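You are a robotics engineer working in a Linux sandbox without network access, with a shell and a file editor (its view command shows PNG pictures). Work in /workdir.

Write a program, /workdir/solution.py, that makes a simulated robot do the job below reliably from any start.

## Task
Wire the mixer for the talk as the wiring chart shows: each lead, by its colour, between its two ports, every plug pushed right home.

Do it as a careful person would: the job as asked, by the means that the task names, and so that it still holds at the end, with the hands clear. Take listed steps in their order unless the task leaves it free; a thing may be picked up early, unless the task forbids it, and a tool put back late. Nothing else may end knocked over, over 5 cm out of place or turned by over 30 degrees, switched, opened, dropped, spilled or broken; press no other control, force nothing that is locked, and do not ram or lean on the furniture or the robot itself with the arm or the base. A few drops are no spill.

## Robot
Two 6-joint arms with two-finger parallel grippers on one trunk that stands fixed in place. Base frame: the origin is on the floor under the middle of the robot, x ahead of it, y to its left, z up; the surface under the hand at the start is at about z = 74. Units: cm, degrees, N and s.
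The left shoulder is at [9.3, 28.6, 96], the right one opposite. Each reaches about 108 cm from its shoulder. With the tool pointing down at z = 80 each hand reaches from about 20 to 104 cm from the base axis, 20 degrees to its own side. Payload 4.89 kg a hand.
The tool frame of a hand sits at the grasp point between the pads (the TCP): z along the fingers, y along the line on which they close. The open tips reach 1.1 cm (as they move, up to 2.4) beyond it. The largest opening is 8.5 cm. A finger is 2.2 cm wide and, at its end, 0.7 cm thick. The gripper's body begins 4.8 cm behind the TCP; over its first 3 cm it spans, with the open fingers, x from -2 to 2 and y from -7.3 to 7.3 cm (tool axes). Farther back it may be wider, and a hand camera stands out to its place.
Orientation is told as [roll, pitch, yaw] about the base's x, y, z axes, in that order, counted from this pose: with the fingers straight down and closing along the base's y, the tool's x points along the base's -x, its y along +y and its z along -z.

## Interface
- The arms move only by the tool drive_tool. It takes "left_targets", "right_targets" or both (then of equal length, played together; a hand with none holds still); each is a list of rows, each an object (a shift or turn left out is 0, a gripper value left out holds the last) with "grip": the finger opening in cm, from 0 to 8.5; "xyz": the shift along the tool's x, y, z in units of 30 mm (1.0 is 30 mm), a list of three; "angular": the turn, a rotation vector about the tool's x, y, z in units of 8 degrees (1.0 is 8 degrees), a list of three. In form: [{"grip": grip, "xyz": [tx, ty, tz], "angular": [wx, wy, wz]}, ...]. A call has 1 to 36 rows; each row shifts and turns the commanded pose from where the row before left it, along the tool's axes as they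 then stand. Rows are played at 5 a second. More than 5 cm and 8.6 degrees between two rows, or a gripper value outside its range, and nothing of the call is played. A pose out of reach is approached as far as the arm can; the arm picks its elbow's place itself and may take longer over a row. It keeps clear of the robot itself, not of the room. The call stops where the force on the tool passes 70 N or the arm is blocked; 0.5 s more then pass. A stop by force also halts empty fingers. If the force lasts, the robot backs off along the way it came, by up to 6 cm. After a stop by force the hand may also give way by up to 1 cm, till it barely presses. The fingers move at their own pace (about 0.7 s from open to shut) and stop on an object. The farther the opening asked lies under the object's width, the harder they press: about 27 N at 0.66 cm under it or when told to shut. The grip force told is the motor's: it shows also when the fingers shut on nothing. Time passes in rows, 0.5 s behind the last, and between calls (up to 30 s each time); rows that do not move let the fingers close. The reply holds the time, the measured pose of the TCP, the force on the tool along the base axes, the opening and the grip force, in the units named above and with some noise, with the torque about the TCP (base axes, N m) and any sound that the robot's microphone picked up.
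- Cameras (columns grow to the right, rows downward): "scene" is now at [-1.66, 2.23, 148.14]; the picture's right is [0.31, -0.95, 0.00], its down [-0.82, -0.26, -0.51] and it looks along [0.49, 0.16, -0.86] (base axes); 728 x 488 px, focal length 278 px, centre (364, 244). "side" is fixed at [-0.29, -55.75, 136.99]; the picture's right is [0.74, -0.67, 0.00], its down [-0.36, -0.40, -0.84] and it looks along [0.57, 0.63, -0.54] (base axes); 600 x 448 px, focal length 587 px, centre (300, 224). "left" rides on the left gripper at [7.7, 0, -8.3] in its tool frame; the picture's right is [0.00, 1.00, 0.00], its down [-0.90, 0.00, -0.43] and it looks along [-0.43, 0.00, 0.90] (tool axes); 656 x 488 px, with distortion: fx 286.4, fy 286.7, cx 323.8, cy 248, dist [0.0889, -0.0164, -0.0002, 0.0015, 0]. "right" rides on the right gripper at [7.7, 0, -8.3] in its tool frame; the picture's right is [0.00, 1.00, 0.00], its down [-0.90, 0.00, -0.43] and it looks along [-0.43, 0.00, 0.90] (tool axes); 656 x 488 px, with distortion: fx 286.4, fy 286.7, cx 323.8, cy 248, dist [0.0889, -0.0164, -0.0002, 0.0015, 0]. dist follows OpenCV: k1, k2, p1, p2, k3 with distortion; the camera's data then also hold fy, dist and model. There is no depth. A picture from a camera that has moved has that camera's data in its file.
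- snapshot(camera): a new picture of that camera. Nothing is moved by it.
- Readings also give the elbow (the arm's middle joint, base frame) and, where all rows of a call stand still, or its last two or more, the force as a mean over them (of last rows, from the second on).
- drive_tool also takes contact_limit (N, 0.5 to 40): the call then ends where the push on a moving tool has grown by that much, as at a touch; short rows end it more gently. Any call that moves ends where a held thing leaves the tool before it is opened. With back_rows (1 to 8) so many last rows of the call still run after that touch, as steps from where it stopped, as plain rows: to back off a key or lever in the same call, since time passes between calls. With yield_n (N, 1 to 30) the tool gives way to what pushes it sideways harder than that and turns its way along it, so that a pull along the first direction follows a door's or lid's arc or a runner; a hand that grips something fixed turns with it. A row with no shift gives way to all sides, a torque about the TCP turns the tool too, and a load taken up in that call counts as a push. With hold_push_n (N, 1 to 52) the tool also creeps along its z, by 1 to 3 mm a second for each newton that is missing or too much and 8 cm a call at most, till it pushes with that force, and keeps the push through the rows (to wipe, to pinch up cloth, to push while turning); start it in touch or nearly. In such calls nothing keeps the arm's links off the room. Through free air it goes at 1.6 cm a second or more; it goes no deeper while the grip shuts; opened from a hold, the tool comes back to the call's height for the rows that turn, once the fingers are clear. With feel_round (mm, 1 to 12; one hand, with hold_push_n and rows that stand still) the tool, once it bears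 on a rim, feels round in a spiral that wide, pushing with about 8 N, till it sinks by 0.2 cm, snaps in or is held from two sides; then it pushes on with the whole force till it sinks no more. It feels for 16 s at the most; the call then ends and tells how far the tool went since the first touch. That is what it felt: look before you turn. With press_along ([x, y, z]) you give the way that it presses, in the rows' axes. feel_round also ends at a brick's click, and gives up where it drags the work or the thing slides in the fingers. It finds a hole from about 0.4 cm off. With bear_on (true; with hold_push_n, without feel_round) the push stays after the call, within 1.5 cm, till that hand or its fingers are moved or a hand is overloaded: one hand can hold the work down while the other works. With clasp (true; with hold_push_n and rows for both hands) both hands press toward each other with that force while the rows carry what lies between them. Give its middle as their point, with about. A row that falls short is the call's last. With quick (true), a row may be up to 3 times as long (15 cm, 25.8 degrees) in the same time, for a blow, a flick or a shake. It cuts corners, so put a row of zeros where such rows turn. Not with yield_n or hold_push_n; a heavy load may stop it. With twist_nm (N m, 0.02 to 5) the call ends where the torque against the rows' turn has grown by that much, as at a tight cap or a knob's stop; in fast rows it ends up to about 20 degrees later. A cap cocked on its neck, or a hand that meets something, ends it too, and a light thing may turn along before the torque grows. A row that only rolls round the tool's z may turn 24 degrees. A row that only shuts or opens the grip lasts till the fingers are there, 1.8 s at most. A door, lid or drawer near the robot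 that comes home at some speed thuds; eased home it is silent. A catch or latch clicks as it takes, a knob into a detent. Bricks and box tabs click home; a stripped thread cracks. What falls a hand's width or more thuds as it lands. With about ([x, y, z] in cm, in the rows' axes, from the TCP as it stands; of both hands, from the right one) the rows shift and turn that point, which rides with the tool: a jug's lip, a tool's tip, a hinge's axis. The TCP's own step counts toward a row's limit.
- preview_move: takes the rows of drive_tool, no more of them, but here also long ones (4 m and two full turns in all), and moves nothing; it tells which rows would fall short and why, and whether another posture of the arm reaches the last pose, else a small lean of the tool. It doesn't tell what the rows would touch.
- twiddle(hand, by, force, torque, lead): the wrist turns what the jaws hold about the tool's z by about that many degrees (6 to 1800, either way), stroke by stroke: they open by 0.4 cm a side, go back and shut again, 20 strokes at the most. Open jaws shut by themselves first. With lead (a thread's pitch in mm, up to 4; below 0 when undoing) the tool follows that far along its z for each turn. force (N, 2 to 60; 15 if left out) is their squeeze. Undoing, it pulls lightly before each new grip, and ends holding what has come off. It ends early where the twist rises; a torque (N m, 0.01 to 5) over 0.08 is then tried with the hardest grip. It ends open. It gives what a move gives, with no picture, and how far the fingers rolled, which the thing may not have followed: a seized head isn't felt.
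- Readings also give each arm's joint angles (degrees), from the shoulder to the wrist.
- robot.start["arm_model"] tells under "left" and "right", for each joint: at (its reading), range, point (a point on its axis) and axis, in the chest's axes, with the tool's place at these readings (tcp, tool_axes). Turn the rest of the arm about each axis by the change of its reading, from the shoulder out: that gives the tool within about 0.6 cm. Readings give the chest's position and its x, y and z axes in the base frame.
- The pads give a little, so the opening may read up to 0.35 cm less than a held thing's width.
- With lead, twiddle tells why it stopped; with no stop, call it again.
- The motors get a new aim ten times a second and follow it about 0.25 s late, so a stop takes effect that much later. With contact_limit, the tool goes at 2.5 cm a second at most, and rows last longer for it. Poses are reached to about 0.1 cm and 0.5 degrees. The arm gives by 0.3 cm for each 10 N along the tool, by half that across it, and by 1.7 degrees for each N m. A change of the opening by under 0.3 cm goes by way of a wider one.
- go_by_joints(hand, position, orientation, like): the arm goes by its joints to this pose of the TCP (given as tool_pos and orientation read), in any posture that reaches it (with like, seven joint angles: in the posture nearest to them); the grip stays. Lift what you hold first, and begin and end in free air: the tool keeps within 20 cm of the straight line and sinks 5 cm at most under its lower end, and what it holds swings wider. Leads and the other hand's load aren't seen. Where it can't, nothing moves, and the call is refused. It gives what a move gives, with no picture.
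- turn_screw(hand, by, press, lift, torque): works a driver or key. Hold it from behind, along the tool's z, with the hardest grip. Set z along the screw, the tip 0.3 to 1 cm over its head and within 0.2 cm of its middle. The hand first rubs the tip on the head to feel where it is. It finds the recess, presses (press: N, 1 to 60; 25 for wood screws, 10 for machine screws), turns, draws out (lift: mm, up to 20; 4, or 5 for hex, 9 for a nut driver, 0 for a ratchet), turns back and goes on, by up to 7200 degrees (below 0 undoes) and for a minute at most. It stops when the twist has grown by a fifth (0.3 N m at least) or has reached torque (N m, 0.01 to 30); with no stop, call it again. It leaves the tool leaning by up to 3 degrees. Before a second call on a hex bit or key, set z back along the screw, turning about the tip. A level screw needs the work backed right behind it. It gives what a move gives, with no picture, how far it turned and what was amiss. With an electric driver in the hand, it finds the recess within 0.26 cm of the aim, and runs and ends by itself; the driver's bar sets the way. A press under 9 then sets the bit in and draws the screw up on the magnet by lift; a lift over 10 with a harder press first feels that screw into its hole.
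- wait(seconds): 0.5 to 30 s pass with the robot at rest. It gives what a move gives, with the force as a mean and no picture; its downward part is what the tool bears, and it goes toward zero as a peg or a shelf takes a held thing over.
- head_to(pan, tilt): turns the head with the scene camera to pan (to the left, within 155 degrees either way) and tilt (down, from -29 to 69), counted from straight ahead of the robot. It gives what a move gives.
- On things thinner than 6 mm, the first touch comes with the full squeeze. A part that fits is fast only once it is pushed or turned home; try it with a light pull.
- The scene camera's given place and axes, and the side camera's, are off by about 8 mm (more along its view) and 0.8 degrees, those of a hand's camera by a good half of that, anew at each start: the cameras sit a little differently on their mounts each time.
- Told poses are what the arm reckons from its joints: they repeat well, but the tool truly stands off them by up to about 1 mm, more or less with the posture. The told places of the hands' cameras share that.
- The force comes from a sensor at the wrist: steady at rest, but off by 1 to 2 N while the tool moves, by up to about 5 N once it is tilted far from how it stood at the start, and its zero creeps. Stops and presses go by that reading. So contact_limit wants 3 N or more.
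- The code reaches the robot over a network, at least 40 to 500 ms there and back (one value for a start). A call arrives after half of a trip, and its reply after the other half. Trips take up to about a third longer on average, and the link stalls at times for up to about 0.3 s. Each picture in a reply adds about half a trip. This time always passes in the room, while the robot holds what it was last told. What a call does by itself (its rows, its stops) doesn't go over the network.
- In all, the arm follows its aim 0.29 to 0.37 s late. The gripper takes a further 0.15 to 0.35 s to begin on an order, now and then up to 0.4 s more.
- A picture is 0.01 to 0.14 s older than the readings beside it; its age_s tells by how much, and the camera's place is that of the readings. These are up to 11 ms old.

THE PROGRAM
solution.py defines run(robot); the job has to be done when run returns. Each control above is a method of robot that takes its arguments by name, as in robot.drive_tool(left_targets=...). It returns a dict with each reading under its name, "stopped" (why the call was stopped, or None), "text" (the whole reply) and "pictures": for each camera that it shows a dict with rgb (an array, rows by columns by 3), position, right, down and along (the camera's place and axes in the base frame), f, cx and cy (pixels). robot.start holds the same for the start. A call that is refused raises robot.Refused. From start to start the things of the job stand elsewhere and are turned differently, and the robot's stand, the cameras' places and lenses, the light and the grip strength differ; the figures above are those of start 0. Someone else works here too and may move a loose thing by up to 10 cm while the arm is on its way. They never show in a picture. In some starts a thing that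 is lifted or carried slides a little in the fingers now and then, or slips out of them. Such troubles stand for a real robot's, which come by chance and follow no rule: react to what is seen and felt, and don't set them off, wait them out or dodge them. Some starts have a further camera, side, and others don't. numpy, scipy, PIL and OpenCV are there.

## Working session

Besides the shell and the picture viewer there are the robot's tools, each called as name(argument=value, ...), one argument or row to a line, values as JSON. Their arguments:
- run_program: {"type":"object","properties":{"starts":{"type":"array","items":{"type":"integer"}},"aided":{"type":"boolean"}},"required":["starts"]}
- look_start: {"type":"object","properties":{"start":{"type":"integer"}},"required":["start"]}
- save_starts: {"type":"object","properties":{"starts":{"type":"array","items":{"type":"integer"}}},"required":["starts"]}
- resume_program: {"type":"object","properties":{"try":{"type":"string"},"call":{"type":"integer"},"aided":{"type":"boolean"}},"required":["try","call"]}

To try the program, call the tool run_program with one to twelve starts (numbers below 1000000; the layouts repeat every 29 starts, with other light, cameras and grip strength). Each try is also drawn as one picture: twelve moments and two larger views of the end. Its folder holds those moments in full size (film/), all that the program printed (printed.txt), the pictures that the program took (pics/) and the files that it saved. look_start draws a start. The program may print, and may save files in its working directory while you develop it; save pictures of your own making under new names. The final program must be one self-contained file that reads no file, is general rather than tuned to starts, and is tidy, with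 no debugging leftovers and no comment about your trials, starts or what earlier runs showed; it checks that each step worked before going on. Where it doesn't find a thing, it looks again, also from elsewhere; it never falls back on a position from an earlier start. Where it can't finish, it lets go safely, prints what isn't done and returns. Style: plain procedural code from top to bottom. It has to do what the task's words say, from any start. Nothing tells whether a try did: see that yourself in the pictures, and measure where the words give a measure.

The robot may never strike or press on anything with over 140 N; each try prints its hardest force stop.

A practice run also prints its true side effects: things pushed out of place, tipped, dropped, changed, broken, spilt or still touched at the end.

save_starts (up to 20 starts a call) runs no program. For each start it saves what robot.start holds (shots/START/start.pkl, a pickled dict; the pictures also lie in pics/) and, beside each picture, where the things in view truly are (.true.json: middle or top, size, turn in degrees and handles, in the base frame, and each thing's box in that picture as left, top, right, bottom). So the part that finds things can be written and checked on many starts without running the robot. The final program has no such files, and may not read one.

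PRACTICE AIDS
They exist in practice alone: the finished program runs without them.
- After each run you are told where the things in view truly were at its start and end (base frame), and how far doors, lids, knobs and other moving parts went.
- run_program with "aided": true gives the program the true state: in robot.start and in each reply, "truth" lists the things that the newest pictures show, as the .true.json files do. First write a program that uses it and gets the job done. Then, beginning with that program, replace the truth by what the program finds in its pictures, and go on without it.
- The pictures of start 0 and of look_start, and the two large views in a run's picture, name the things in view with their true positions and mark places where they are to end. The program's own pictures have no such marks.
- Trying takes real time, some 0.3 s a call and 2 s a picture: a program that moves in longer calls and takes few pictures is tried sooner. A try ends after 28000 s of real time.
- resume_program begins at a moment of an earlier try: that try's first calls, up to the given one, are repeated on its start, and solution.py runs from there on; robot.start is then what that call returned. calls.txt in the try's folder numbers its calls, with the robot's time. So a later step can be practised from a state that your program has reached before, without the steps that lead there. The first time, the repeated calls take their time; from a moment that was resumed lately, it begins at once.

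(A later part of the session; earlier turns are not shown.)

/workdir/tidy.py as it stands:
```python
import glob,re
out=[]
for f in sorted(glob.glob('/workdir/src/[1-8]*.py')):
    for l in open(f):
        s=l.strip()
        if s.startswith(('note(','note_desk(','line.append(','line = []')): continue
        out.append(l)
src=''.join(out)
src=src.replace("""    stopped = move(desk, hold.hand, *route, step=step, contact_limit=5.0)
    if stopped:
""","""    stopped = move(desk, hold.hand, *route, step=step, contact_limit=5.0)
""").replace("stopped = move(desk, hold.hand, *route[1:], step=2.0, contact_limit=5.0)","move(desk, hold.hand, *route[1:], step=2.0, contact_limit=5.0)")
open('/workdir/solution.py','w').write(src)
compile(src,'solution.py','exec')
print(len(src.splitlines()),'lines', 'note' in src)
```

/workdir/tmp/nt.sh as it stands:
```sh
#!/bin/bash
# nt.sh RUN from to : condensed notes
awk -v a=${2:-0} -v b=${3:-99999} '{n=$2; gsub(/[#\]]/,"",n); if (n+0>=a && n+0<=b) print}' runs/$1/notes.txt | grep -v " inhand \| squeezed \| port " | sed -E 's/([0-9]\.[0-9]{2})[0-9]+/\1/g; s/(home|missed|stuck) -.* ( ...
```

```bash
cd /workdir; cat src/50_free.py; cat src/60_main.py
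```

```text
# ---------------------------------------------------------------- freeing a lead

def lift_microphone(desk, hand, name):
    """Take a microphone by its head and hold it out to the hand's side; gives the way that it went."""
    port = desk.ports[name]
    foot, axes = port.centre - PORT_HEIGHT * UP, np.array([ahead(port.yaw), beside(port.yaw), UP])
    head = foot + HEAD @ axes
    rest = SimpleNamespace(**dict(vars(desk), ports={key: value for key, value in desk.ports.items() if key != name}))
    for tilt, turn in product(range(0, 70, 10), (0, -20, 20, -40, 40)):
        grasp = at(hand, head, bearing(hand, head) + turn, tilt)
        route = [shifted(grasp, 9 * UP), grasp]
        if within_reach(hand, route, -1.0) and clearance(rest, route, WIDE) > 1.5:
            break
    else:
        raise Trouble(f'the {hand} hand does not reach the {CHART[name][0]}')
    travel(desk, hand, route[0], WIDE)
    if not move(desk, hand, grasp, step=0.5, contact_limit=5.0):
        corners = foot + np.array(list(product((0, 5, 10), (-4, 0, 4), (0, 7.8)))) @ axes
        aside, rest.reading = at(hand, [46.0, 45.0 * HANDS[hand], head[2] + 16.0], 0.0, tilt), desk.reading
        way = find_route(rest, hand, aside, WIDE, HEAD[2] + 6.0, [(corners - head) @ tool_axes(*grasp[3:])])
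        if way and 4.0 < set_grip(desk, hand, 0.0) < 6.0:
            move(desk, hand, shifted(way[0], [-1.0, 0.0, 2.0]), shifted(way[0], [-1.0, 0.0, 6.0]), step=0.5)
            note('lift', name, grasp, desk.reading[hand + '_gripper_width'], force(desk, hand))
            if force(desk, hand)[2] < -8.0:
                move(desk, hand, *way[1:], step=2.0)
                desk.ports, desk.hand, desk.busy, desk.maps = rest.ports, None, hand, {}
                return way
    set_grip(desk, hand, WIDE)
    move(desk, hand, route[0], step=1.0)
    raise Trouble(f'the {CHART[name][0]} could not be lifted')


def put_microphone_back(desk, name, port, route):
    """Stand a lifted microphone in its place again, a little off the rail, and let go once it is right down."""
    park(desk)
    hand = desk.hand = desk.busy
    desk.busy, desk.maps = None, {}
    move(desk, hand, *route[:0:-1], step=2.0)
    for back in (1.0, 2.0, 3.5):
        move(desk, hand, shifted(route[0], [-back, 0.0, 7.0]), step=1.0)
        move(desk, hand, shifted(route[0], [-back, 0.0, -1.5]), step=0.3, contact_limit=10.0)
        note('down', stance(desk, hand) - route[0], force(desk, hand))
        if stance(desk, hand)[2] < route[0][2] + 2.0:
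            break
    for _ in range(8):
        if force(desk, hand)[2] < -4.0:
            move(desk, hand, shifted(stance(desk, hand), -0.25 * UP))
    note('down', stance(desk, hand) - route[0], force(desk, hand))
    set_grip(desk, hand, WIDE)
    move(desk, hand, shifted(stance(desk, hand), 9 * UP), step=1.0)
    port.centre, desk.ports[name] = port.centre - back * ahead(0), port


def draw_forward(desk, hand, colour, port):
    """Draw a lead by its outer plug towards the robot, till it is off the place of a lifted device."""
    place = lying(colour, port.centre + 5.0 * ahead(port.yaw), port.yaw)
    for back, out in ((23, 0), (19, 14), (23, -10)):
        plug, table = inspect_plug(desk, hand, plug_for(desk, colour, colour))
        front = port.centre + [-back, HANDS[hand] * out, 0.0]
        spots = [place.centre, front] if plug.centre[0] > port.centre[0] else [front]
        for taker, grasp, crowded in any_grasps(desk, table, plug):
            route = [shifted(grasp, UP)] + [np.r_[spot[:2], grasp[2] + 4.0, grasp[3:]] for spot in spots]
            if taker == hand and within_reach(hand, route) and clearance(desk, route, 1.5) > 0.2:
                break
        else:
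            continue
        note('forward', np.array(route), clearance(desk, route, 1.5))
        pick_up(desk, hand, plug, grasp, crowded)
        if move(desk, hand, *route, step=1.0, contact_limit=4.0):
            note('taut', stance(desk, hand), force(desk, hand))
            move(desk, hand, shifted(stance(desk, hand), 2.0 * ahead(0)))
        touch_down(desk, hand, shifted(stance(desk, hand), (grasp[2] - stance(desk, hand)[2]) * UP))
        let_go(desk)
        table = look_down(desk, hand, np.r_[place.centre + [0.0, 0.0, 22.0], 0.0, 0.0, 0.0], 0.1, CABLE_RADIUS)
        points = place.centre + level_grid((-5.5, 5.0), (-4.2, 4.2), 0.0, 0.1) @ [ahead(port.yaw), beside(port.yaw), UP]
        note('left on place', table and 0.01 * np.sum(on_map(table, table.shares[colour], points) > 0.5))
        if table and 0.01 * np.sum(on_map(table, table.shares[colour], points) > 0.5) < 0.3:
            return
    raise Trouble(f'the {colour} lead stays under a microphone')


def free_lead(desk, colour):
    """Where microphones stand on a lead, lift them in turn with one hand while the other draws the lead out."""
    plugs = search_plugs(desk, colour)
    line = np.linspace(plugs[0].centre, plugs[-1].centre, 60)
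    microphones = [name for name in COLOURS if CASES[name] is MICROPHONE]
    for name in sorted(microphones, key=lambda name: -abs(offside(desk, desk.ports[name].centre))):
        port = desk.ports[name]
        if np.linalg.norm((line - port.centre - 5.0 * ahead(port.yaw))[:, :2], axis=1).min() < 3.8:
            hand = 'left' if offside(desk, port.centre) > 0 else 'right'
            route = lift_microphone(desk, other(hand), name)
            try:
                draw_forward(desk, hand, colour, port)
            except (Trouble, desk.robot.Refused) as trouble:
                print(f'{colour} lead: {trouble}')
                empty_hand(desk, colour, True)
            put_microphone_back(desk, name, port, route)


# ---------------------------------------------------------------- the job

def survey(desk):
    """Lift the hands, find the devices and fit the hands' cameras."""
    for hand in HANDS:
        start = stance(desk, hand)
        move(desk, hand, shifted(start, max(desk.table + 33 - start[2], 0) * UP))
        desk.hand = hand
        park(desk)
    views, fitted = find_devices(desk), []
    for hand in ('right', 'left'):
        fitted += calibrate(desk, hand, views[hand])
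    for colour in COLOURS:
        port = desk.ports[colour]
        port.yaw = face_heading(facing(fitted, port), port.centre, colour)
    note({name: (port.centre[:2].round(2).tolist(), round(float(port.yaw), 1)) for name, port in desk.ports.items()})


def offside(desk, point):
    """How far to the left of the mixer a point lies."""
    return point[1] - desk.ports['mixer'].centre[1]


def plug_for(desk, colour, device):
    """The loose plug of a lead for one of its ports: for the device, the one on the device's side."""
    side = np.sign(offside(desk, desk.ports[colour].centre)) * (-1 if device == 'mixer' else 1)
    return max(search_plugs(desk, colour), key=lambda plug: side * plug.centre[1])


def draw_out(desk, hold):
    """Draw a lead outward by its held plug until its other end is out from under the leads that are done."""
    mixer = desk.ports['mixer'].centre
    side = np.sign(offside(desk, desk.ports[hold.colour].centre))
    places = sorted(mixer[0] - np.arange(10.0, 27.0, 2.0), key=lambda x: abs(x - hold.plug.centre[0] + 3.0))
    for out, x in product((63, 59, 55), places):
        goal = stance_for(hold, np.r_[x, mixer[1] + side * out, desk.table + 16], 90.0 * side)
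        route = find_route(desk, hold.hand, goal, 1.4, 14.0, plug_outline(hold))
        if route and clearance(desk, [goal], 1.4) > 1.5:
            stopped = move(desk, hold.hand, *route[1:], step=2.0, contact_limit=5.0)
            note('drawn out', goal, stopped, stance(desk, hold.hand))
            break
    desk.drawn.add(hold.colour)


def connect(desk, colour, device, tries):
    """Put one end of a lead into its port, trying anew where a step fails."""
    barred = False
    for _ in range(tries):
        try:
            if barred:
                drag_plug(desk, plug_for(desk, colour, device))
            barred = False
            hold = take_plug(desk, plug_for(desk, colour, device), device)
            loops = {lead for lead, end in desk.seated if end == 'mixer'}
            if loops and device != 'mixer' and colour not in loops | desk.drawn:
                draw_out(desk, hold)
            return plug_in(desk, hold, device)
        except (Trouble, desk.robot.Refused) as trouble:
            print(f'{colour} lead: {trouble}')
            note('TROUBLE', colour, device, trouble)
            barred = isinstance(trouble, (Barred, Caught)) and not barred
            empty_hand(desk, device, isinstance(trouble, Caught))


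def work_through(desk, ends):
    """Connect these ends in turn; one that fails waits for the others, which may clear its way."""
    for tries, end in product((2, 4), ends):
        if end not in desk.seated:
            connect(desk, *end, tries)


def wire_side(desk, side, any_order):
    """Connect the devices on one side of the mixer: the leads go into the devices first, then into the mixer."""
    leads = [colour for colour in COLOURS if side * offside(desk, desk.ports[colour].centre) > 0]

    def turn(colour):
        try:
            distance = desk.ports['mixer'].centre[0] - plug_for(desk, colour, colour).centre[0]
        except Trouble:
            return np.inf
        return -distance if distance > 22.5 and desk.seated else distance

    # Plugs near the devices go first, before a seated plug bars the way to them. Where leads are
    # to be drawn out, a plug near the table's edge goes before these, so that it isn't swept over.
    first = sorted((colour for colour in leads if (colour, colour) not in desk.seated), key=turn)
    work_through(desk, [(colour, colour) for colour in first])
    then = sorted(leads, key=lambda colour: -side * slot(colour))
    work_through(desk, [(colour, 'mixer') for colour in then if any_order or (colour, colour) in desk.seated])


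def gap_at(desk, tables, colour, device):
    """How far the plug in a port stands out of it, going by the end of its barrel on these maps; None if none shows it."""
    centre, yaw = socket(desk, colour, device)
    along, across = np.meshgrid(np.arange(-7.0, 1.0, 0.1), np.arange(-2.0, 2.0, 0.1))
    points = centre + along[..., None] * ahead(yaw) + across[..., None] * beside(yaw)
    gaps = []
    for table in filter(None, tables):
        share = cv2.blur(on_map(table, table.shares[colour], points), (1, 9))
        barrel = cv2.blur(share, (24, 1)) * (along < -0.8)
        row, column = np.unravel_index(barrel.argmax(), barrel.shape)
        if barrel.max() > 0.75:
            gaps.append(-along[0, :column + 1][share[row, :column + 1] < 0.55].max(initial=-7.0) - BARREL)
    return np.median(gaps) if gaps else None


def check_ports(desk):
    """Look at the ports that are thought to be done; a plug that isn't seen, stands out or was tugged is tried by hand."""
    ends, tables = sorted(desk.seated, key=lambda end: socket(desk, *end)[0][1]), []
    for end in ends:
        x, y, _ = socket(desk, *end)[0]
        gap = gap_at(desk, tables, *end)
        for back, aside in ((8, 8), (3, 0), (12, -6)):
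            if gap is None or gap > FLUSH:
                goal = np.r_[x - back, y + aside, desk.table + 28, 0.0, 0.0, 0.0]
                tables.append(look_down(desk, desk.hand or 'right', goal, 0.12, PORT_HEIGHT))
                gap = gap_at(desk, tables, *end)
        note('check', *end, gap, len(tables))
        if gap is None or gap > FLUSH:
            desk.doubts[end] = gap or 0.0
    for end in ends:
        if end in desk.doubts:
            press_back(desk, *end)


def undone(desk):
    return [(colour, device) for colour in COLOURS for device in (colour, 'mixer')
            if (colour, device) not in desk.seated or (colour, device) in desk.doubts]


def wire_all(desk):
    """Connect both sides and check the ports, going over what is left a few times."""
    survey(desk)
    for colour in COLOURS:
        try:
            free_lead(desk, colour)
        except Trouble as trouble:
            print(f'{colour} lead: {trouble}')
    for turn in range(5):
        for side in HANDS.values():
            wire_side(desk, side, turn > 0 or not desk.drawn and side > 0)
        check_ports(desk)
        if not undone(desk):
            return


def run(robot):
    desk = SimpleNamespace(robot=robot, reading=robot.start, hand=None, busy=None, hold=None, table=TABLE,
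                           ports={}, port_levels={}, seated=set(), doubts={}, drawn=set(), maps={}, mishaps=[],
                           mounts={hand: np.zeros(6) for hand in HANDS}, touch={hand: 0.0 for hand in HANDS})
    note_desk(desk)
    for step in (wire_all, park):
        try:
            step(desk)
        except (Trouble, robot.Refused) as trouble:
            print(trouble)
            empty_hand(desk, 'mixer', True)
    for colour, device in undone(desk):
        name, label = CHART[colour]
        print(f'Not done: the {colour} lead is not in ' + (f'{label} of the mixer.' if device == 'mixer' else f'the {name}.'))
    if not undone(desk):
        print('All five leads are wired as the chart shows.')
```

```bash
cd /workdir; python3 tidy.py; cmp solution.py tmp/solution_v042.py; ls runs/042_start58013 | head; wc -l runs/042_start58013/notes.txt; cat runs/042_start58013/printed.txt | uniq -c | head -80
```

```text
1541 lines False
calls.txt
film
film.png
log.pkl
notes.txt
pics
printed.txt
replies.txt
solution.py
661 runs/042_start58013/notes.txt
      2 blue lead: the fingers came down on something at the blue plug
      2 yellow lead: the yellow lead is caught
      4 blue lead: the fingers came down on something at the blue plug
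      2 yellow lead: the yellow lead is caught
      1 yellow lead: the fingers came down on something at the yellow plug
      1 yellow lead: the yellow plug is not to be seen from close by
      4 yellow lead: the yellow plug does not lie where it can be taken
      1 yellow lead: the fingers came down on something at the yellow plug
      1 yellow lead: the yellow plug does not lie where it can be taken
      1 white lead: the fingers came down on something at the white plug
      1 white lead: the white plug sits askew in the fingers
      1 white lead: the white lead is caught
      1 white lead: the white plug did not go home
      2 white lead: the white plug is not to be seen from close by
      2 blue lead: the fingers came down on something at the blue plug
      2 yellow lead: the yellow lead is caught
      1 blue lead: the fingers came down on something at the blue plug
      2 blue lead: the blue plug does not lie where it can be taken
      1 blue lead: the fingers came down on something at the blue plug
      4 yellow lead: the yellow lead is caught
      3 yellow lead: the yellow plug does not lie where it can be taken
      1 yellow lead: the fingers came down on something at the yellow plug
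      2 yellow lead: the yellow plug does not lie where it can be taken
      2 yellow lead: the yellow lead is caught
      1 blue lead: the fingers did not shut on the blue lead alone
      1 blue lead: the fingers came down on something at the blue plug
      1 yellow lead: the yellow plug is not to be seen from close by
      1 yellow lead: the fingers came down on something at the yellow plug
      1 yellow lead: the yellow lead is caught
      1 yellow lead: the fingers came down on something at the yellow plug
      1 blue lead: the blue plug does not lie where it can be taken
      1 blue lead: the blue lead is caught
      1 blue lead: the fingers came down on something at the blue plug
      1 blue lead: the blue lead is caught
      1 yellow lead: the yellow plug is not to be seen from close by
      1 yellow lead: the fingers came down on something at the yellow plug
      1 yellow lead: the yellow plug is not to be seen from close by
      1 yellow lead: the yellow plug does not lie where it can be taken
      2 yellow lead: the yellow plug is not to be seen from close by
      1 blue lead: the blue lead is caught
      1 blue lead: the blue plug did not go home
      1 blue lead: the blue plug does not lie where it can be taken
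      1 blue lead: the fingers did not shut on the blue lead alone
      1 blue lead: the blue plug does not lie where it can be taken
      1 blue lead: the fingers did not shut on the blue lead alone
      1 yellow lead: the yellow plug does not lie where it can be taken
      1 yellow lead: the fingers did not shut on the yellow lead alone
      1 yellow lead: the fingers came down on something at the yellow plug
      4 blue lead: the fingers came down on something at the blue plug
      1 blue lead: the fingers did not shut on the blue lead alone
      1 blue lead: the fingers came down on something at the blue plug
      1 Not done: the blue lead is not in the guest microphone.
      1 Not done: the green lead is not in the headphone amplifier.
```

```bash
cd /workdir; tmp/nt.sh 042_start58013 0 700 | cut -c1-200 | head -120
```

```text
[76s #44] calibrate right [0.5, 0.3, -0.07] [0.17, 0.26, -0.4] z 78.39 n {'mixer': 35, 'yellow': 0, 'red': 3, 'blue': 6, 'green': 7, 'white': 4} res 0.14 0.88
[76s #44] calibrate right [0.52, 0.31, -0.06] [0.15, 0.25, -0.37] z 78.39 n {'mixer': 41, 'yellow': 0, 'red': 4, 'blue': 6, 'green': 7, 'white': 4} res 0.16 0.75
[76s #44] calibrate right [0.52, 0.31, -0.06] [0.15, 0.25, -0.37] z 78.39 n {'mixer': 41, 'yellow': 0, 'red': 4, 'blue': 6, 'green': 7, 'white': 4} res 0.16 0.75
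[116s #70] calibrate left [-0.55, 0.29, 0.29] [-0.31, 0.19, 0.52] z 78.25 n {'mixer': 40, 'yellow': 3, 'red': 4, 'blue': 7, 'green': 4, 'white': 2} res 0.15 0.48
[116s #70] calibrate left [-0.55, 0.29, 0.29] [-0.31, 0.19, 0.52] z 78.25 n {'mixer': 40, 'yellow': 3, 'red': 4, 'blue': 7, 'green': 4, 'white': 2} res 0.15 0.51
[116s #70] calibrate left [-0.55, 0.29, 0.29] [-0.31, 0.19, 0.52] z 78.25 n {'mixer': 40, 'yellow': 3, 'red': 4, 'blue': 7, 'green': 4, 'white': 2} res 0.15 0.5
[116s #70] {'mixer': ([60.33, -1.8], -3.3), 'yellow': ([50.83, 36.89], 12.0), 'red': ([61.07, 27.94], -0.5), 'blue': ([58.18, 16.94], 2.0), 'green': ([58.33, -22.66], -0.5), 'white': ([57.82, -36.58],
[155s #92] search yellow [([66.8, 40.0], 78, 1.1), ([56.9, -11.6], -100, 1.09)]
[180s #100] lift red [66.07, 27.9, 92.35, 41.03, 20.0, 0.0] 5.32 [0.7, 1.4, -14.7]
[217s #117] search yellow [([56.9, -11.6], -100, 1.11), ([66.8, 40.0], 80, 1.09)]
[221s #120] forward [[67.12, 41.29, 77.49, -100.5, 0.0, 0.0], [66.07, 27.9, 80.49, -100.5, 0.0, 0.0], [38.07, 27.94, 80.49, -100.5, 0.0, 0.0]] 0.47
[243s #128] pick yellow left [67.12, 41.29, 76.49, -100.5, 0.0, 0.0] above -0.03 gap 0.44 F [-0.2, -0.2, 0.8] 17.8 hold [-1.29, -0.0, 2.32]
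[262s #131] taut [41.29, 27.96, 80.39, -100.5, 0.2, 0.2] [2.3, -1.3, -0.4]
[283s #140] left on place 0.0
[308s #146] down [-0.92, 0.01, 0.21, 0.13, 0.1, -0.19] [1.9, 2.5, -12.9]
[311s #148] down [-0.95, 0.0, 0.2, 0.2, 0.1, -0.28] [3.1, 2.9, -2.2]
[330s #156] lift blue [63.17, 17.11, 92.35, 36.65, 0.0, 0.0] 5.08 [-0.1, 0.4, -16.3]
[350s #164] search yellow [([42.9, 27.0], 90, 1.11), ([56.9, -11.6], -102, 1.09)]
[356s #167] forward [[42.91, 26.85, 77.49, 90.0, 0.0, 0.0], [35.18, 16.94, 80.49, 90.0, 0.0, 0.0]] 5.47
[373s #175] pick yellow left [42.91, 26.85, 76.49, 90.0, 0.0, 0.0] above -0.03 gap 0.03 F [-0.5, 0.5, 0.7] 17.5 hold [-0.23, -0.0, 1.93]
[402s #185] left on place 0.0
[424s #190] down [-0.87, -0.06, 0.66, 0.1, 0.0, -0.1] [0.5, 1.9, -11.6]
[427s #192] down [-0.83, -0.03, 0.61, 0.1, -0.2, -0.1] [2.2, 3.4, -3.8]
[442s #200] search red [([32.4, 25.9], 94, 1.1), ([37.1, -26.5], -84, 1.03)]
[458s #211] search blue [([53.8, -35.1], -86, 1.03), ([50.7, 14.1], 124, 1.0)]
[458s #211] search green [([43.3, 18.4], 88, 1.12), ([42.4, -34.2], -92, 1.02)]
[458s #211] search white [([47.2, 32.0], 96, 1.14), ([49.5, -20.3], -99, 1.01)]
[458s #211] search yellow [([35.2, 16.7], 104, 1.16), ([57.3, -11.5], -105, 1.1)]
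[458s #211] search red [([32.4, 25.9], 94, 1.1), ([37.1, -26.5], -84, 1.03)]
[458s #211] search blue [([53.8, -35.1], -86, 1.03), ([50.7, 14.1], 124, 1.0)]
[458s #211] search blue [([53.8, -35.1], -86, 1.03), ([50.7, 14.1], 124, 1.0)]
[472s #214] inspect blue [50.37, 14.54, 74.65] 123.0 1.02 clean False 0.98
[472s #214] shift blue [50.37, 14.54, 74.65] 123.0 to [46.22, 15.42, 74.65] 98.0
[482s #219] above 1.36
[482s #219] TROUBLE blue blue the fingers came down on something at the blue plug
[506s #231] search blue [([53.8, -35.4], -86, 1.05), ([50.3, 14.3], 122, 0.96)]
[513s #237] drag blue [54.28, 8.15, 74.27] 119.29 -7.3 [-2.97, -9.55, 0.0]
[523s #241] above 1.87
[523s #241] TROUBLE blue blue the fingers came down on something at the blue plug
[538s #247] search yellow [([35.4, 16.8], 104, 1.18), ([57.1, -11.6], -108, 1.02)]
[545s #250] inspect yellow [35.43, 16.86, 74.65] 103.5 1.19 clean True 0.0
[563s #258] pick yellow left [35.6, 16.12, 76.69, 103.5, 15.0, 0.0] above -0.02 gap 0.04 F [-0.7, 0.2, 0.3] 18.6 hold [-0.24, -0.0, 2.25]
[573s #262] stopped  [38.34, 23.08, 85.13, 74.2, 15.0, -0.39] [2.1, -0.8, -0.9]
[573s #262] TROUBLE yellow yellow the yellow lead is caught
[605s #275] search yellow [([35.4, 16.7], 104, 1.15), ([57.3, -11.7], -105, 1.14)]
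[614s #281] drag yellow [37.2, 13.12, 74.27] 151.97 -4.02 [9.66, -6.86, 0.0]
[631s #289] pick yellow left [37.2, 13.12, 76.49, -28.02, 0.0, 0.0] above 0.03 gap 0.09 F [-0.4, 0.4, 0.8] 40.6 hold [-0.04, -0.0, 2.29]
[658s #300] search yellow [([40.3, 4.9], 122, 1.13), ([57.3, -11.7], -105, 1.13)]
[666s #303] inspect yellow [40.51, 4.88, 74.65] 123.0 1.21 clean True 0.0
[684s #311] pick yellow left [40.93, 4.24, 76.69, 123.0, 15.0, 0.0] above 0.0 gap 0.06 F [-0.9, 0.8, 3.2] 18.5 hold [-0.19, -0.0, 2.26]
[700s #315] stopped  [42.41, 25.74, 88.24, 51.47, 15.3, -0.1] [2.4, -1.1, -1.0]
[700s #315] TROUBLE yellow yellow the yellow lead is caught
[736s #328] search red [([32.7, 25.8], 94, 1.12), ([37.2, -26.5], -86, 1.11)]
[741s #331] inspect red [32.65, 25.98, 74.65] 94.5 1.14 clean True 0.0
[758s #339] pick red left [32.71, 25.26, 76.69, 94.5, 15.0, 0.0] above -0.03 gap 0.03 F [-0.7, 0.6, 0.6] 14.6 hold [-0.18, -0.0, 2.1]
[809s #368] red red (0.0, 0.0) home .. -0.28:9(1,6) -0.09 SNAP 12
[830s #381] search blue [([53.9, -35.4], -86, 1.1), ([50.5, 14.3], 123, 0.96)]
[837s #384] inspect blue [50.47, 14.39, 74.65] 123.0 1.09 clean False 0.43
[837s #384] shift blue [50.47, 14.39, 74.65] 123.0 to [45.44, 11.12, 74.65] 123.0
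[849s #389] above 1.1
[849s #389] TROUBLE blue blue the fingers came down on something at the blue plug
[872s #401] search blue [([53.7, -35.4], -86, 1.08), ([50.4, 14.3], 123, 0.98)]
[878s #407] drag blue [54.31, 8.08, 74.27] 119.12 -7.38 [-3.04, -9.53, 0.0]
[888s #411] above 2.02
[888s #411] TROUBLE blue blue the fingers came down on something at the blue plug
[911s #423] search blue [([53.8, -35.4], -86, 1.06), ([50.5, 14.2], 122, 0.96)]
[918s #426] inspect blue [50.44, 14.4, 74.65] 123.0 1.08 clean False 0.43
[918s #426] shift blue [50.44, 14.4, 74.65] 123.0 to [52.58, 19.37, 74.65] 23.0
[929s #431] above 1.35
[929s #431] TROUBLE blue blue the fingers came down on something at the blue plug
[952s #443] search blue [([53.8, -35.5], -86, 1.1), ([50.4, 14.3], 123, 0.95)]
[960s #449] drag blue [54.29, 8.07, 74.27] 119.19 -7.39 [-3.02, -9.53, 0.0]
[970s #453] above 1.84
[970s #453] TROUBLE blue blue the fingers came down on something at the blue plug
[992s #462] search yellow [([39.8, 4.5], 118, 1.16), ([57.3, -11.7], -105, 1.14)]
[999s #465] inspect yellow [39.96, 4.6, 74.65] 118.5 1.21 clean False 0.40
[999s #465] shift yellow [39.96, 4.6, 74.65] 118.5 to [34.57, 5.09, 74.65] 118.5
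[1019s #473] pick yellow left [40.44, 3.72, 76.49, 118.5, 0.0, 0.0] above 0.01 gap 0.07 F [0.0, 0.0, 0.9] 18.4 hold [-1.01, -0.0, 1.94]
[1027s #477] stopped  [35.65, 4.21, 80.03, 119.1, -0.2, -0.6] [2.7, 1.8, 0.3]
[1027s #477] TROUBLE yellow yellow the yellow lead is caught
[1058s #490] search yellow [([39.8, 4.3], 104, 1.19), ([57.3, -11.6], -105, 1.14)]
[1068s #496] drag yellow [41.46, 1.11, 74.27] 159.77 -3.66 [7.22, -7.05, 0.0]
[1085s #504] pick yellow left [41.46, 1.11, 76.49, -20.22, 0.0, 0.0] above 0.04 gap 0.1 F [-0.3, -0.1, 0.5] 39.8 hold [-0.05, 0.0, 2.32]
[1111s #515] search yellow [([57.2, -11.7], -106, 1.13), ([46.4, -3.3], 124, 1.08)]
[1119s #518] inspect yellow [46.34, -3.09, 74.65] 123.0 1.16 clean True 0.0
[1138s #526] pick yellow left [46.75, -3.73, 76.69, 123.0, 15.0, 0.0] above -0.01 gap 0.05 F [-0.7, 0.1, 0.6] 18.3 hold [-0.17, -0.0, 2.27]
[1157s #530] stopped  [44.21, 26.76, 89.07, 40.8, 14.8, 0.0] [2.2, -1.9, -2.2]
[1157s #530] TROUBLE yellow yellow the yellow lead is caught
[1199s #543] search yellow [([57.3, -11.7], -105, 1.15), ([46.3, -3.1], 146, 1.07)]
[1209s #549] drag yellow [49.72, -4.5, 74.27] 20.03 -10.7 [5.94, -8.05, 0.0]
[1220s #554] above 0.32
[1220s #554] TROUBLE yellow yellow the fingers came down on something at the yellow plug
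[1240s #563] search yellow [([57.3, -11.7], -105, 1.14), ([46.3, -3.2], 146, 1.08)]
[1254s #568] inspect yellow [46.03, -3.05, 74.65] 142.5 1.16 clean True 0.0
[1254s #568] shift yellow [46.03, -3.05, 74.65] 142.5 to [47.58, 1.44, 74.65] 117.5
[1273s #576] pick yellow right [46.19, -3.17, 76.49, 142.5, 0.0, 0.0] above -0.07 gap -0.01 F [0.1, 0.9, 0.8] 20.0 hold [-0.14, 0.0, 1.91]
[1308s #590] inspect yellow [45.66, -0.55, 74.65] 124.5 1.14 clean False 0.30
[1308s #590] shift yellow [45.66, -0.55, 74.65] 124.5 to [47.67, 4.48, 74.65] 99.5
[1328s #598] pick yellow left [46.23, -1.37, 76.49, 124.5, 0.0, 0.0] above -0.01 gap 0.05 F [-0.1, 0.5, 1.0] 18.2 hold [-0.99, 0.0, 1.94]
[1377s #616] TROUBLE yellow yellow the yellow plug is not to be seen from close by
[1391s #622] search yellow [([57.3, -11.7], -105, 1.14), ([45.3, 0.1], 120, 1.08)]
[1405s #627] inspect yellow [57.22, -11.8, 74.65] -106.5 1.14 clean False 0.46
[1405s #627] TROUBLE yellow mixer the yellow plug does not lie where it can be taken
[1420s #633] search yellow [([44.9, 0.4], 120, 1.11), ([57.3, -11.5], -105, 1.08)]
[1427s #639] drag yellow [47.66, -2.15, 74.27] 1.70 -13.7 [-9.09, 4.16, 0.0]
[1445s #647] pick yellow right [47.66, -2.15, 76.49, 1.7, 0.0, 0.0] above 0.0 gap 0.06 F [-0.4, 1.2, 0.1] 39.9 hold [0.03, 0.0, 2.27]
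[1458s #652] clings 0 0 [38.58, 2.02, 81.8, 1.6, 0.2, 0.1] [2.2, 2.2, -0.1]
[1469s #657] search yellow [([38.1, 3.8], 114, 1.19), ([57.3, -11.6], -105, 1.08)]
[1477s #660] inspect yellow [57.24, -11.7, 74.65] -108.0 1.16 clean False 0.49
[1477s #660] TROUBLE yellow mixer the yellow plug does not lie where it can be taken
[1491s #666] search red [([36.4, -9.8], -72, 1.15)]
[1496s #669] inspect red [36.53, -10.23, 74.65] -73.5 1.20 clean True 0.0
[1513s #677] pick red right [36.33, -9.53, 76.69, -73.5, 15.0, 0.0] above -0.03 gap 0.03 F [-0.5, 1.0, -0.4] 15.0 hold [-0.16, 0.0, 2.08]
```

```bash
cd /workdir; ls runs/042_start58013/pics | head -70 | tr '\n' ' '; cat tmp/show.py
```

```text
000_left.json 000_left.png 000_right.json 000_right.png 000_scene.json 000_scene.png 000_side.json 000_side.png 011_left.json 011_left.png 014_left.json 014_left.png 020_right.json 020_right.png 024_right.json 024_right.png 028_right.json 028_right.png 032_right.json 032_right.png 035_right.json 035_right.png 039_right.json 039_right.png 043_right.json 043_right.png 046_right.json 046_right.png 050_right.json 050_right.png 053_right.json 053_right.png 060_left.json 060_left.png 063_left.json 063_left.png 067_left.json 067_left.png 070_left.json 070_left.png 074_left.json 074_left.png 077_left.json 077_left.png 081_left.json 081_left.png 084_left.json 084_left.png 088_left.json 088_left.png 092_left.json 092_left.png 095_left.json 095_left.png 101_right.json 101_right.png 1022_right.json 1022_right.png 1026_right.json 1026_right.png 1037_right.json 1037_right.png 1040_right.json 1040_right.png 1043_right.json 1043_right.png 1059_right.json 1059_right.png 1062_right.json 1062_right.png exec(open('tmp/lib.py').read())
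# show.py run ncols scale crop(u0,v0,u1,v1|-) call-numbers...
d=sys.argv[1]; L=pickle.load(open(d+'/log.pkl','rb')); n=int(sys.argv[2]); sc=float(sys.argv[3]); crop=sys.argv[4]
F=sorted([f for f in glob.glob(d+'/pics/*.png') if '/000_' not in f],key=lambda f:int(f.split('/')[-1].split('_')[0]))[-len(L):]
ims=[]
for a in sys.argv[5:]:
    i=min(range(len(L)),key=lambda i:abs(L[i]['n']-int(a)))
    im=cv2.imread(F[i])
    if crop!='-':
        u0,v0,u1,v1=map(int,crop.split(',')); im=im[v0:v1,u0:u1]
        im=(255*(im/255.)**0.65).astype(np.uint8)
    im=cv2.resize(im,None,fx=sc,fy=sc,interpolation=cv2.INTER_CUBIC if sc>1 else cv2.INTER_AREA)
    cv2.putText(im,f"#{L[i]['n']} {L[i]['cam'][0]}",(4,16),0,.55,(0,255,255),1); ims.append(im)
cv2.imwrite('tmp/a.png',tile(ims,n))
```

```bash
cd /workdir; python3 tmp/show.py runs/042_start58013 3 0.85 - 92 140 185 200 211 247 275 300 328
```

```text
(no output)
```

View /workdir/tmp/a.png

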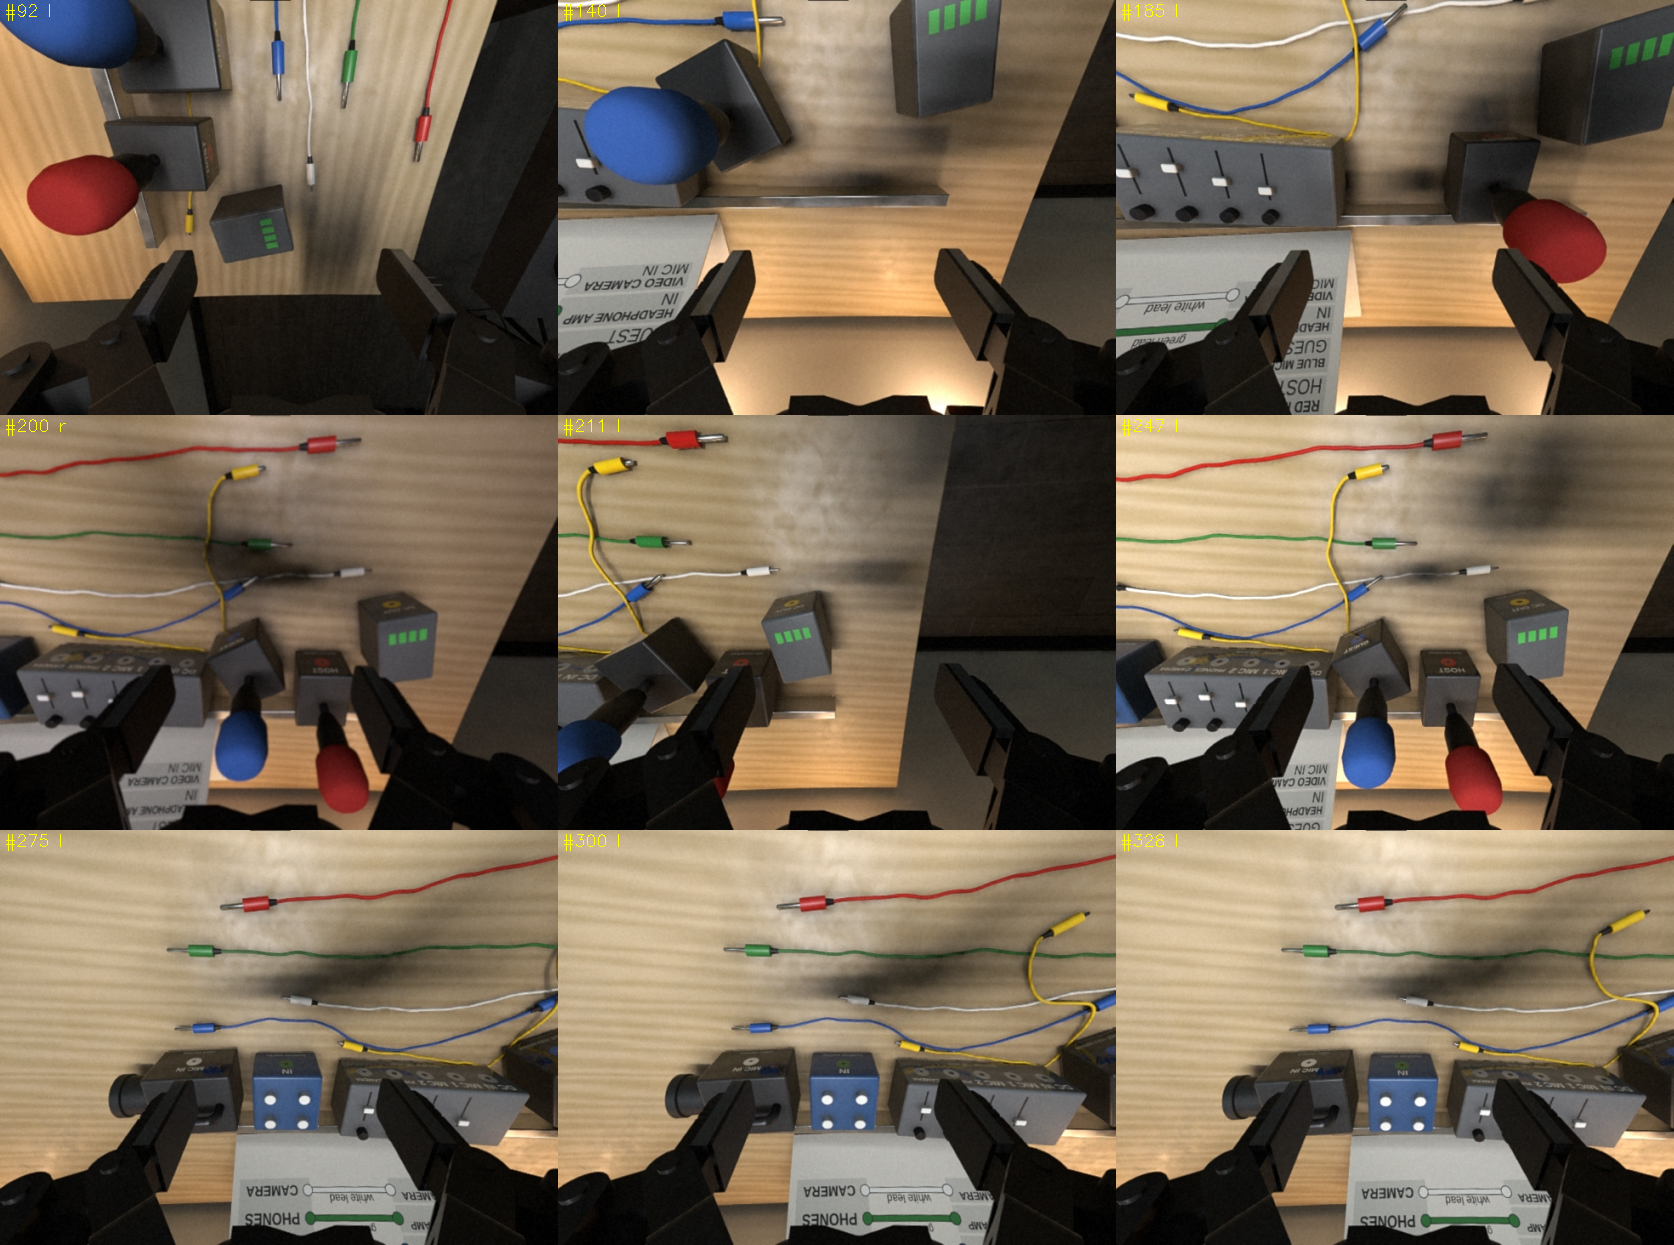

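```bash
cd /workdir; for d in runs/0[3-4]*; do n=${d##*start}; if [ $((n % 29)) = 13 ]; then echo $d; [ -f $d/notes.txt ] && grep -E " lift | forward | taut | down |left on" $d/notes.txt | sed -E 's/([0-9]\.[0-9]{2})[0-9]+/\1/g' | cut -c1-200; sort $d/printed.txt | uniq -c; fi; done; grep -l " lift " runs/*/notes.txt
```

```text
runs/030_start216
[138s #75] lift red [66.0, 27.95, 92.36, 41.08, 20.0, 0.0] 5.33 [[66.05, 27.82, 92.4, 40.7, 20.3, -0.28], [63.05, 27.82, 103.36, 40.7, 20.3, -0.28], [54.05, 27.82, 103.36, 40.7, 20.3, -0.28], [34.0, -
[180s #96] forward [[66.94, 39.89, 77.63, -100.5, 0.0, -5.0], [66.0, 27.95, 80.63, -100.5, 0.0, -5.0], [38.0, 27.95, 80.63, -100.5, 0.0, -5.0]] 0.91
[216s #106] taut [47.61, 27.95, 80.6, -100.43, 0.3, -4.9] [1.8, -1.0, -0.9]
[236s #115] left on place 0.0
[259s #121] down [-0.94, -0.02, 1.04, -0.1, -0.0, 0.28] [-0.1, 1.4, -13.2]
[273s #128] lift blue [63.16, 17.16, 92.36, 36.68, 0.0, 0.0] 5.33 [[63.23, 17.14, 92.29, 36.3, -0.5, -0.3], [63.23, 17.14, 103.36, 36.3, -0.5, -0.3], [63.23, 17.14, 103.36, 36.3, -0.5, -0.3], [46.0, -
[301s #139] forward [[49.65, 27.97, 77.5, 78.0, 0.0, 0.0], [35.16, 16.98, 80.5, 78.0, 0.0, 0.0]] 3.51
[346s #157] left on place 0.0
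[365s #162] down [-0.94, -0.03, 0.63, -0.2, 0.0, 0.0] [0.7, 1.0, -12.5]
      1 seated 0
runs/031_start245
[140s #98] lift red [66.1, 27.91, 92.36, 41.02, 20.0, 0.0] 5.3 [-0.1, -0.6, -15.9]
[178s #118] forward [[66.85, 39.02, 77.63, -100.5, 0.0, -5.0], [66.1, 27.91, 80.63, -100.5, 0.0, -5.0], [38.1, 27.96, 80.63, -100.5, 0.0, -5.0]] 0.77
[212s #128] taut [47.76, 28.05, 80.58, -100.82, 0.2, -5.0] [1.3, -0.2, -0.8]
[232s #137] left on place 0.0
[256s #143] down [-0.97, 0.0, 0.19, 0.27, 0.2, 0.19] [1.2, 1.3, -13.1]
[259s #146] down [-0.95, 0.03, 0.18, 0.24, 0.3, 0.09] [3.0, 2.0, 0.0]
[276s #154] lift blue [63.2, 17.17, 92.36, 36.67, 0.0, 0.0] 5.3 [0.5, 0.4, -15.7]
[302s #165] forward [[49.54, 30.05, 77.5, 79.5, 0.0, 0.0], [35.2, 17.0, 80.5, 79.5, 0.0, 0.0]] 2.33
[344s #183] left on place 0.0
[364s #188] down [-0.83, -0.02, 0.14, 0.1, 0.0, 0.1] [1.4, 0.9, -13.8]
[366s #190] down [-0.86, -0.01, 0.14, 0.1, 0.0, 0.0] [3.1, 1.2, -3.2]
      1 All five leads are wired as the chart shows.
      2 yellow lead: the yellow lead is caught
runs/035_start87013
      1 All five leads are wired as the chart shows.
      3 yellow lead: the fingers came down on something at the yellow plug
      5 yellow lead: the yellow lead is caught
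      1 yellow lead: the yellow plug does not lie where it can be taken
runs/037_start870013
      1 All five leads are wired as the chart shows.
      2 yellow lead: the yellow lead is caught
runs/041_start29158
[205s #99] lift red [66.07, 28.01, 92.35, 41.08, 20.0, 0.0] 5.32 [0.9, -1.4, -16.4]
[250s #119] forward [[66.72, 38.51, 77.62, -100.5, 0.0, -5.0], [66.07, 28.01, 80.62, -100.5, 0.0, -5.0], [38.07, 28.01, 80.62, -100.5, 0.0, -5.0]] 0.64
[287s #129] taut [48.03, 28.12, 80.49, -100.78, -0.2, -4.8] [1.4, -1.5, 0.5]
[309s #138] left on place 0.0
[335s #144] down [-0.99, 0.0, 0.45, -0.03, 0.3, 0.19] [1.2, -0.3, -14.1]
[337s #146] down [-0.96, 0.05, 0.42, -0.47, 0.0, 0.09] [3.3, 0.3, -3.7]
[358s #154] lift blue [63.23, 17.21, 92.35, 36.68, 0.0, 0.0] 5.32 [0.1, -0.5, -16.4]
[388s #165] forward [[49.48, 30.22, 77.49, 79.5, 0.0, 0.0], [35.23, 17.03, 80.49, 79.5, 0.0, 0.0]] 2.25
[437s #183] left on place 0.0
[458s #188] down [-0.89, -0.02, 0.51, -0.1, 0.0, 0.2] [0.7, 0.4, -13.2]
[461s #190] down [-0.86, -0.02, 0.5, -0.1, 0.2, 0.2] [2.8, 2.4, -2.4]
      1 All five leads are wired as the chart shows.
      3 yellow lead: the yellow lead is caught
      1 yellow lead: the yellow plug does not lie where it can be taken
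runs/042_start58013
[180s #100] lift red [66.07, 27.9, 92.35, 41.03, 20.0, 0.0] 5.32 [0.7, 1.4, -14.7]
[221s #120] forward [[67.12, 41.29, 77.49, -100.5, 0.0, 0.0], [66.07, 27.9, 80.49, -100.5, 0.0, 0.0], [38.07, 27.94, 80.49, -100.5, 0.0, 0.0]] 0.47
[262s #131] taut [41.29, 27.96, 80.39, -100.5, 0.2, 0.2] [2.3, -1.3, -0.4]
[283s #140] left on place 0.0
[308s #146] down [-0.92, 0.01, 0.21, 0.13, 0.1, -0.19] [1.9, 2.5, -12.9]
[311s #148] down [-0.95, 0.0, 0.2, 0.2, 0.1, -0.28] [3.1, 2.9, -2.2]
[330s #156] lift blue [63.17, 17.11, 92.35, 36.65, 0.0, 0.0] 5.08 [-0.1, 0.4, -16.3]
[356s #167] forward [[42.91, 26.85, 77.49, 90.0, 0.0, 0.0], [35.18, 16.94, 80.49, 90.0, 0.0, 0.0]] 5.47
[402s #185] left on place 0.0
[424s #190] down [-0.87, -0.06, 0.66, 0.1, 0.0, -0.1] [0.5, 1.9, -11.6]
[427s #192] down [-0.83, -0.03, 0.61, 0.1, -0.2, -0.1] [2.2, 3.4, -3.8]
[482s #219] TROUBLE blue blue the fingers came down on something at the blue plug
[523s #241] TROUBLE blue blue the fingers came down on something at the blue plug
[849s #389] TROUBLE blue blue the fingers came down on something at the blue plug
[888s #411] TROUBLE blue blue the fingers came down on something at the blue plug
[929s #431] TROUBLE blue blue the fingers came down on something at the blue plug
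[970s #453] TROUBLE blue blue the fingers came down on something at the blue plug
[1220s #554] TROUBLE yellow yellow the fingers came down on something at the yellow plug
[1837s #841] TROUBLE yellow mixer the fingers came down on something at the yellow plug
[2119s #967] TROUBLE white mixer the fingers came down on something at the white plug
[3136s #1481] TROUBLE blue blue the fingers came down on something at the blue plug
[3234s #1528] TROUBLE blue blue the fingers came down on something at the blue plug
[3580s #1670] TROUBLE blue blue the fingers came down on something at the blue plug
[3767s #1767] TROUBLE blue blue the fingers came down on something at the blue plug
[4761s #2172] TROUBLE yellow mixer the fingers came down on something at the yellow plug
[5461s #2489] TROUBLE blue blue the fingers came down on something at the blue plug
[5611s #2568] TROUBLE yellow yellow the fingers came down on something at the yellow plug
[5952s #2724] TROUBLE yellow yellow the fingers came down on something at the yellow plug
[6243s #2863] TROUBLE blue blue the fingers came down on something at the blue plug
[6500s #2981] TROUBLE yellow mixer the fingers came down on something at the yellow plug
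[8166s #3828] TROUBLE yellow mixer the fingers came down on something at the yellow plug
[8452s #3958] TROUBLE blue blue the fingers came down on something at the blue plug
[8491s #3980] TROUBLE blue blue the fingers came down on something at the blue plug
[8524s #3999] TROUBLE blue blue the fingers came down on something at the blue plug
[8635s #4052] TROUBLE blue blue the fingers came down on something at the blue plug
[8719s #4099] TROUBLE blue blue the fingers came down on something at the blue plug
      1 Not done: the blue lead is not in the guest microphone.
      1 Not done: the green lead is not in the headphone amplifier.
      3 blue lead: the blue lead is caught
      1 blue lead: the blue plug did not go home
      5 blue lead: the blue plug does not lie where it can be taken
     17 blue lead: the fingers came down on something at the blue plug
      4 blue lead: the fingers did not shut on the blue lead alone
      1 white lead: the fingers came down on something at the white plug
      1 white lead: the white lead is caught
      1 white lead: the white plug did not go home
      2 white lead: the white plug is not to be seen from close by
      1 white lead: the white plug sits askew in the fingers
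      7 yellow lead: the fingers came down on something at the yellow plug
      1 yellow lead: the fingers did not shut on the yellow lead alone
     13 yellow lead: the yellow lead is caught
     12 yellow lead: the yellow plug does not lie where it can be taken
      6 yellow lead: the yellow plug is not to be seen from close by
runs/028_start216/notes.txt
runs/029_start230/notes.txt
runs/030_start216/notes.txt
runs/031_start245/notes.txt
runs/041_start29158/notes.txt
runs/042_start58013/notes.txt
```

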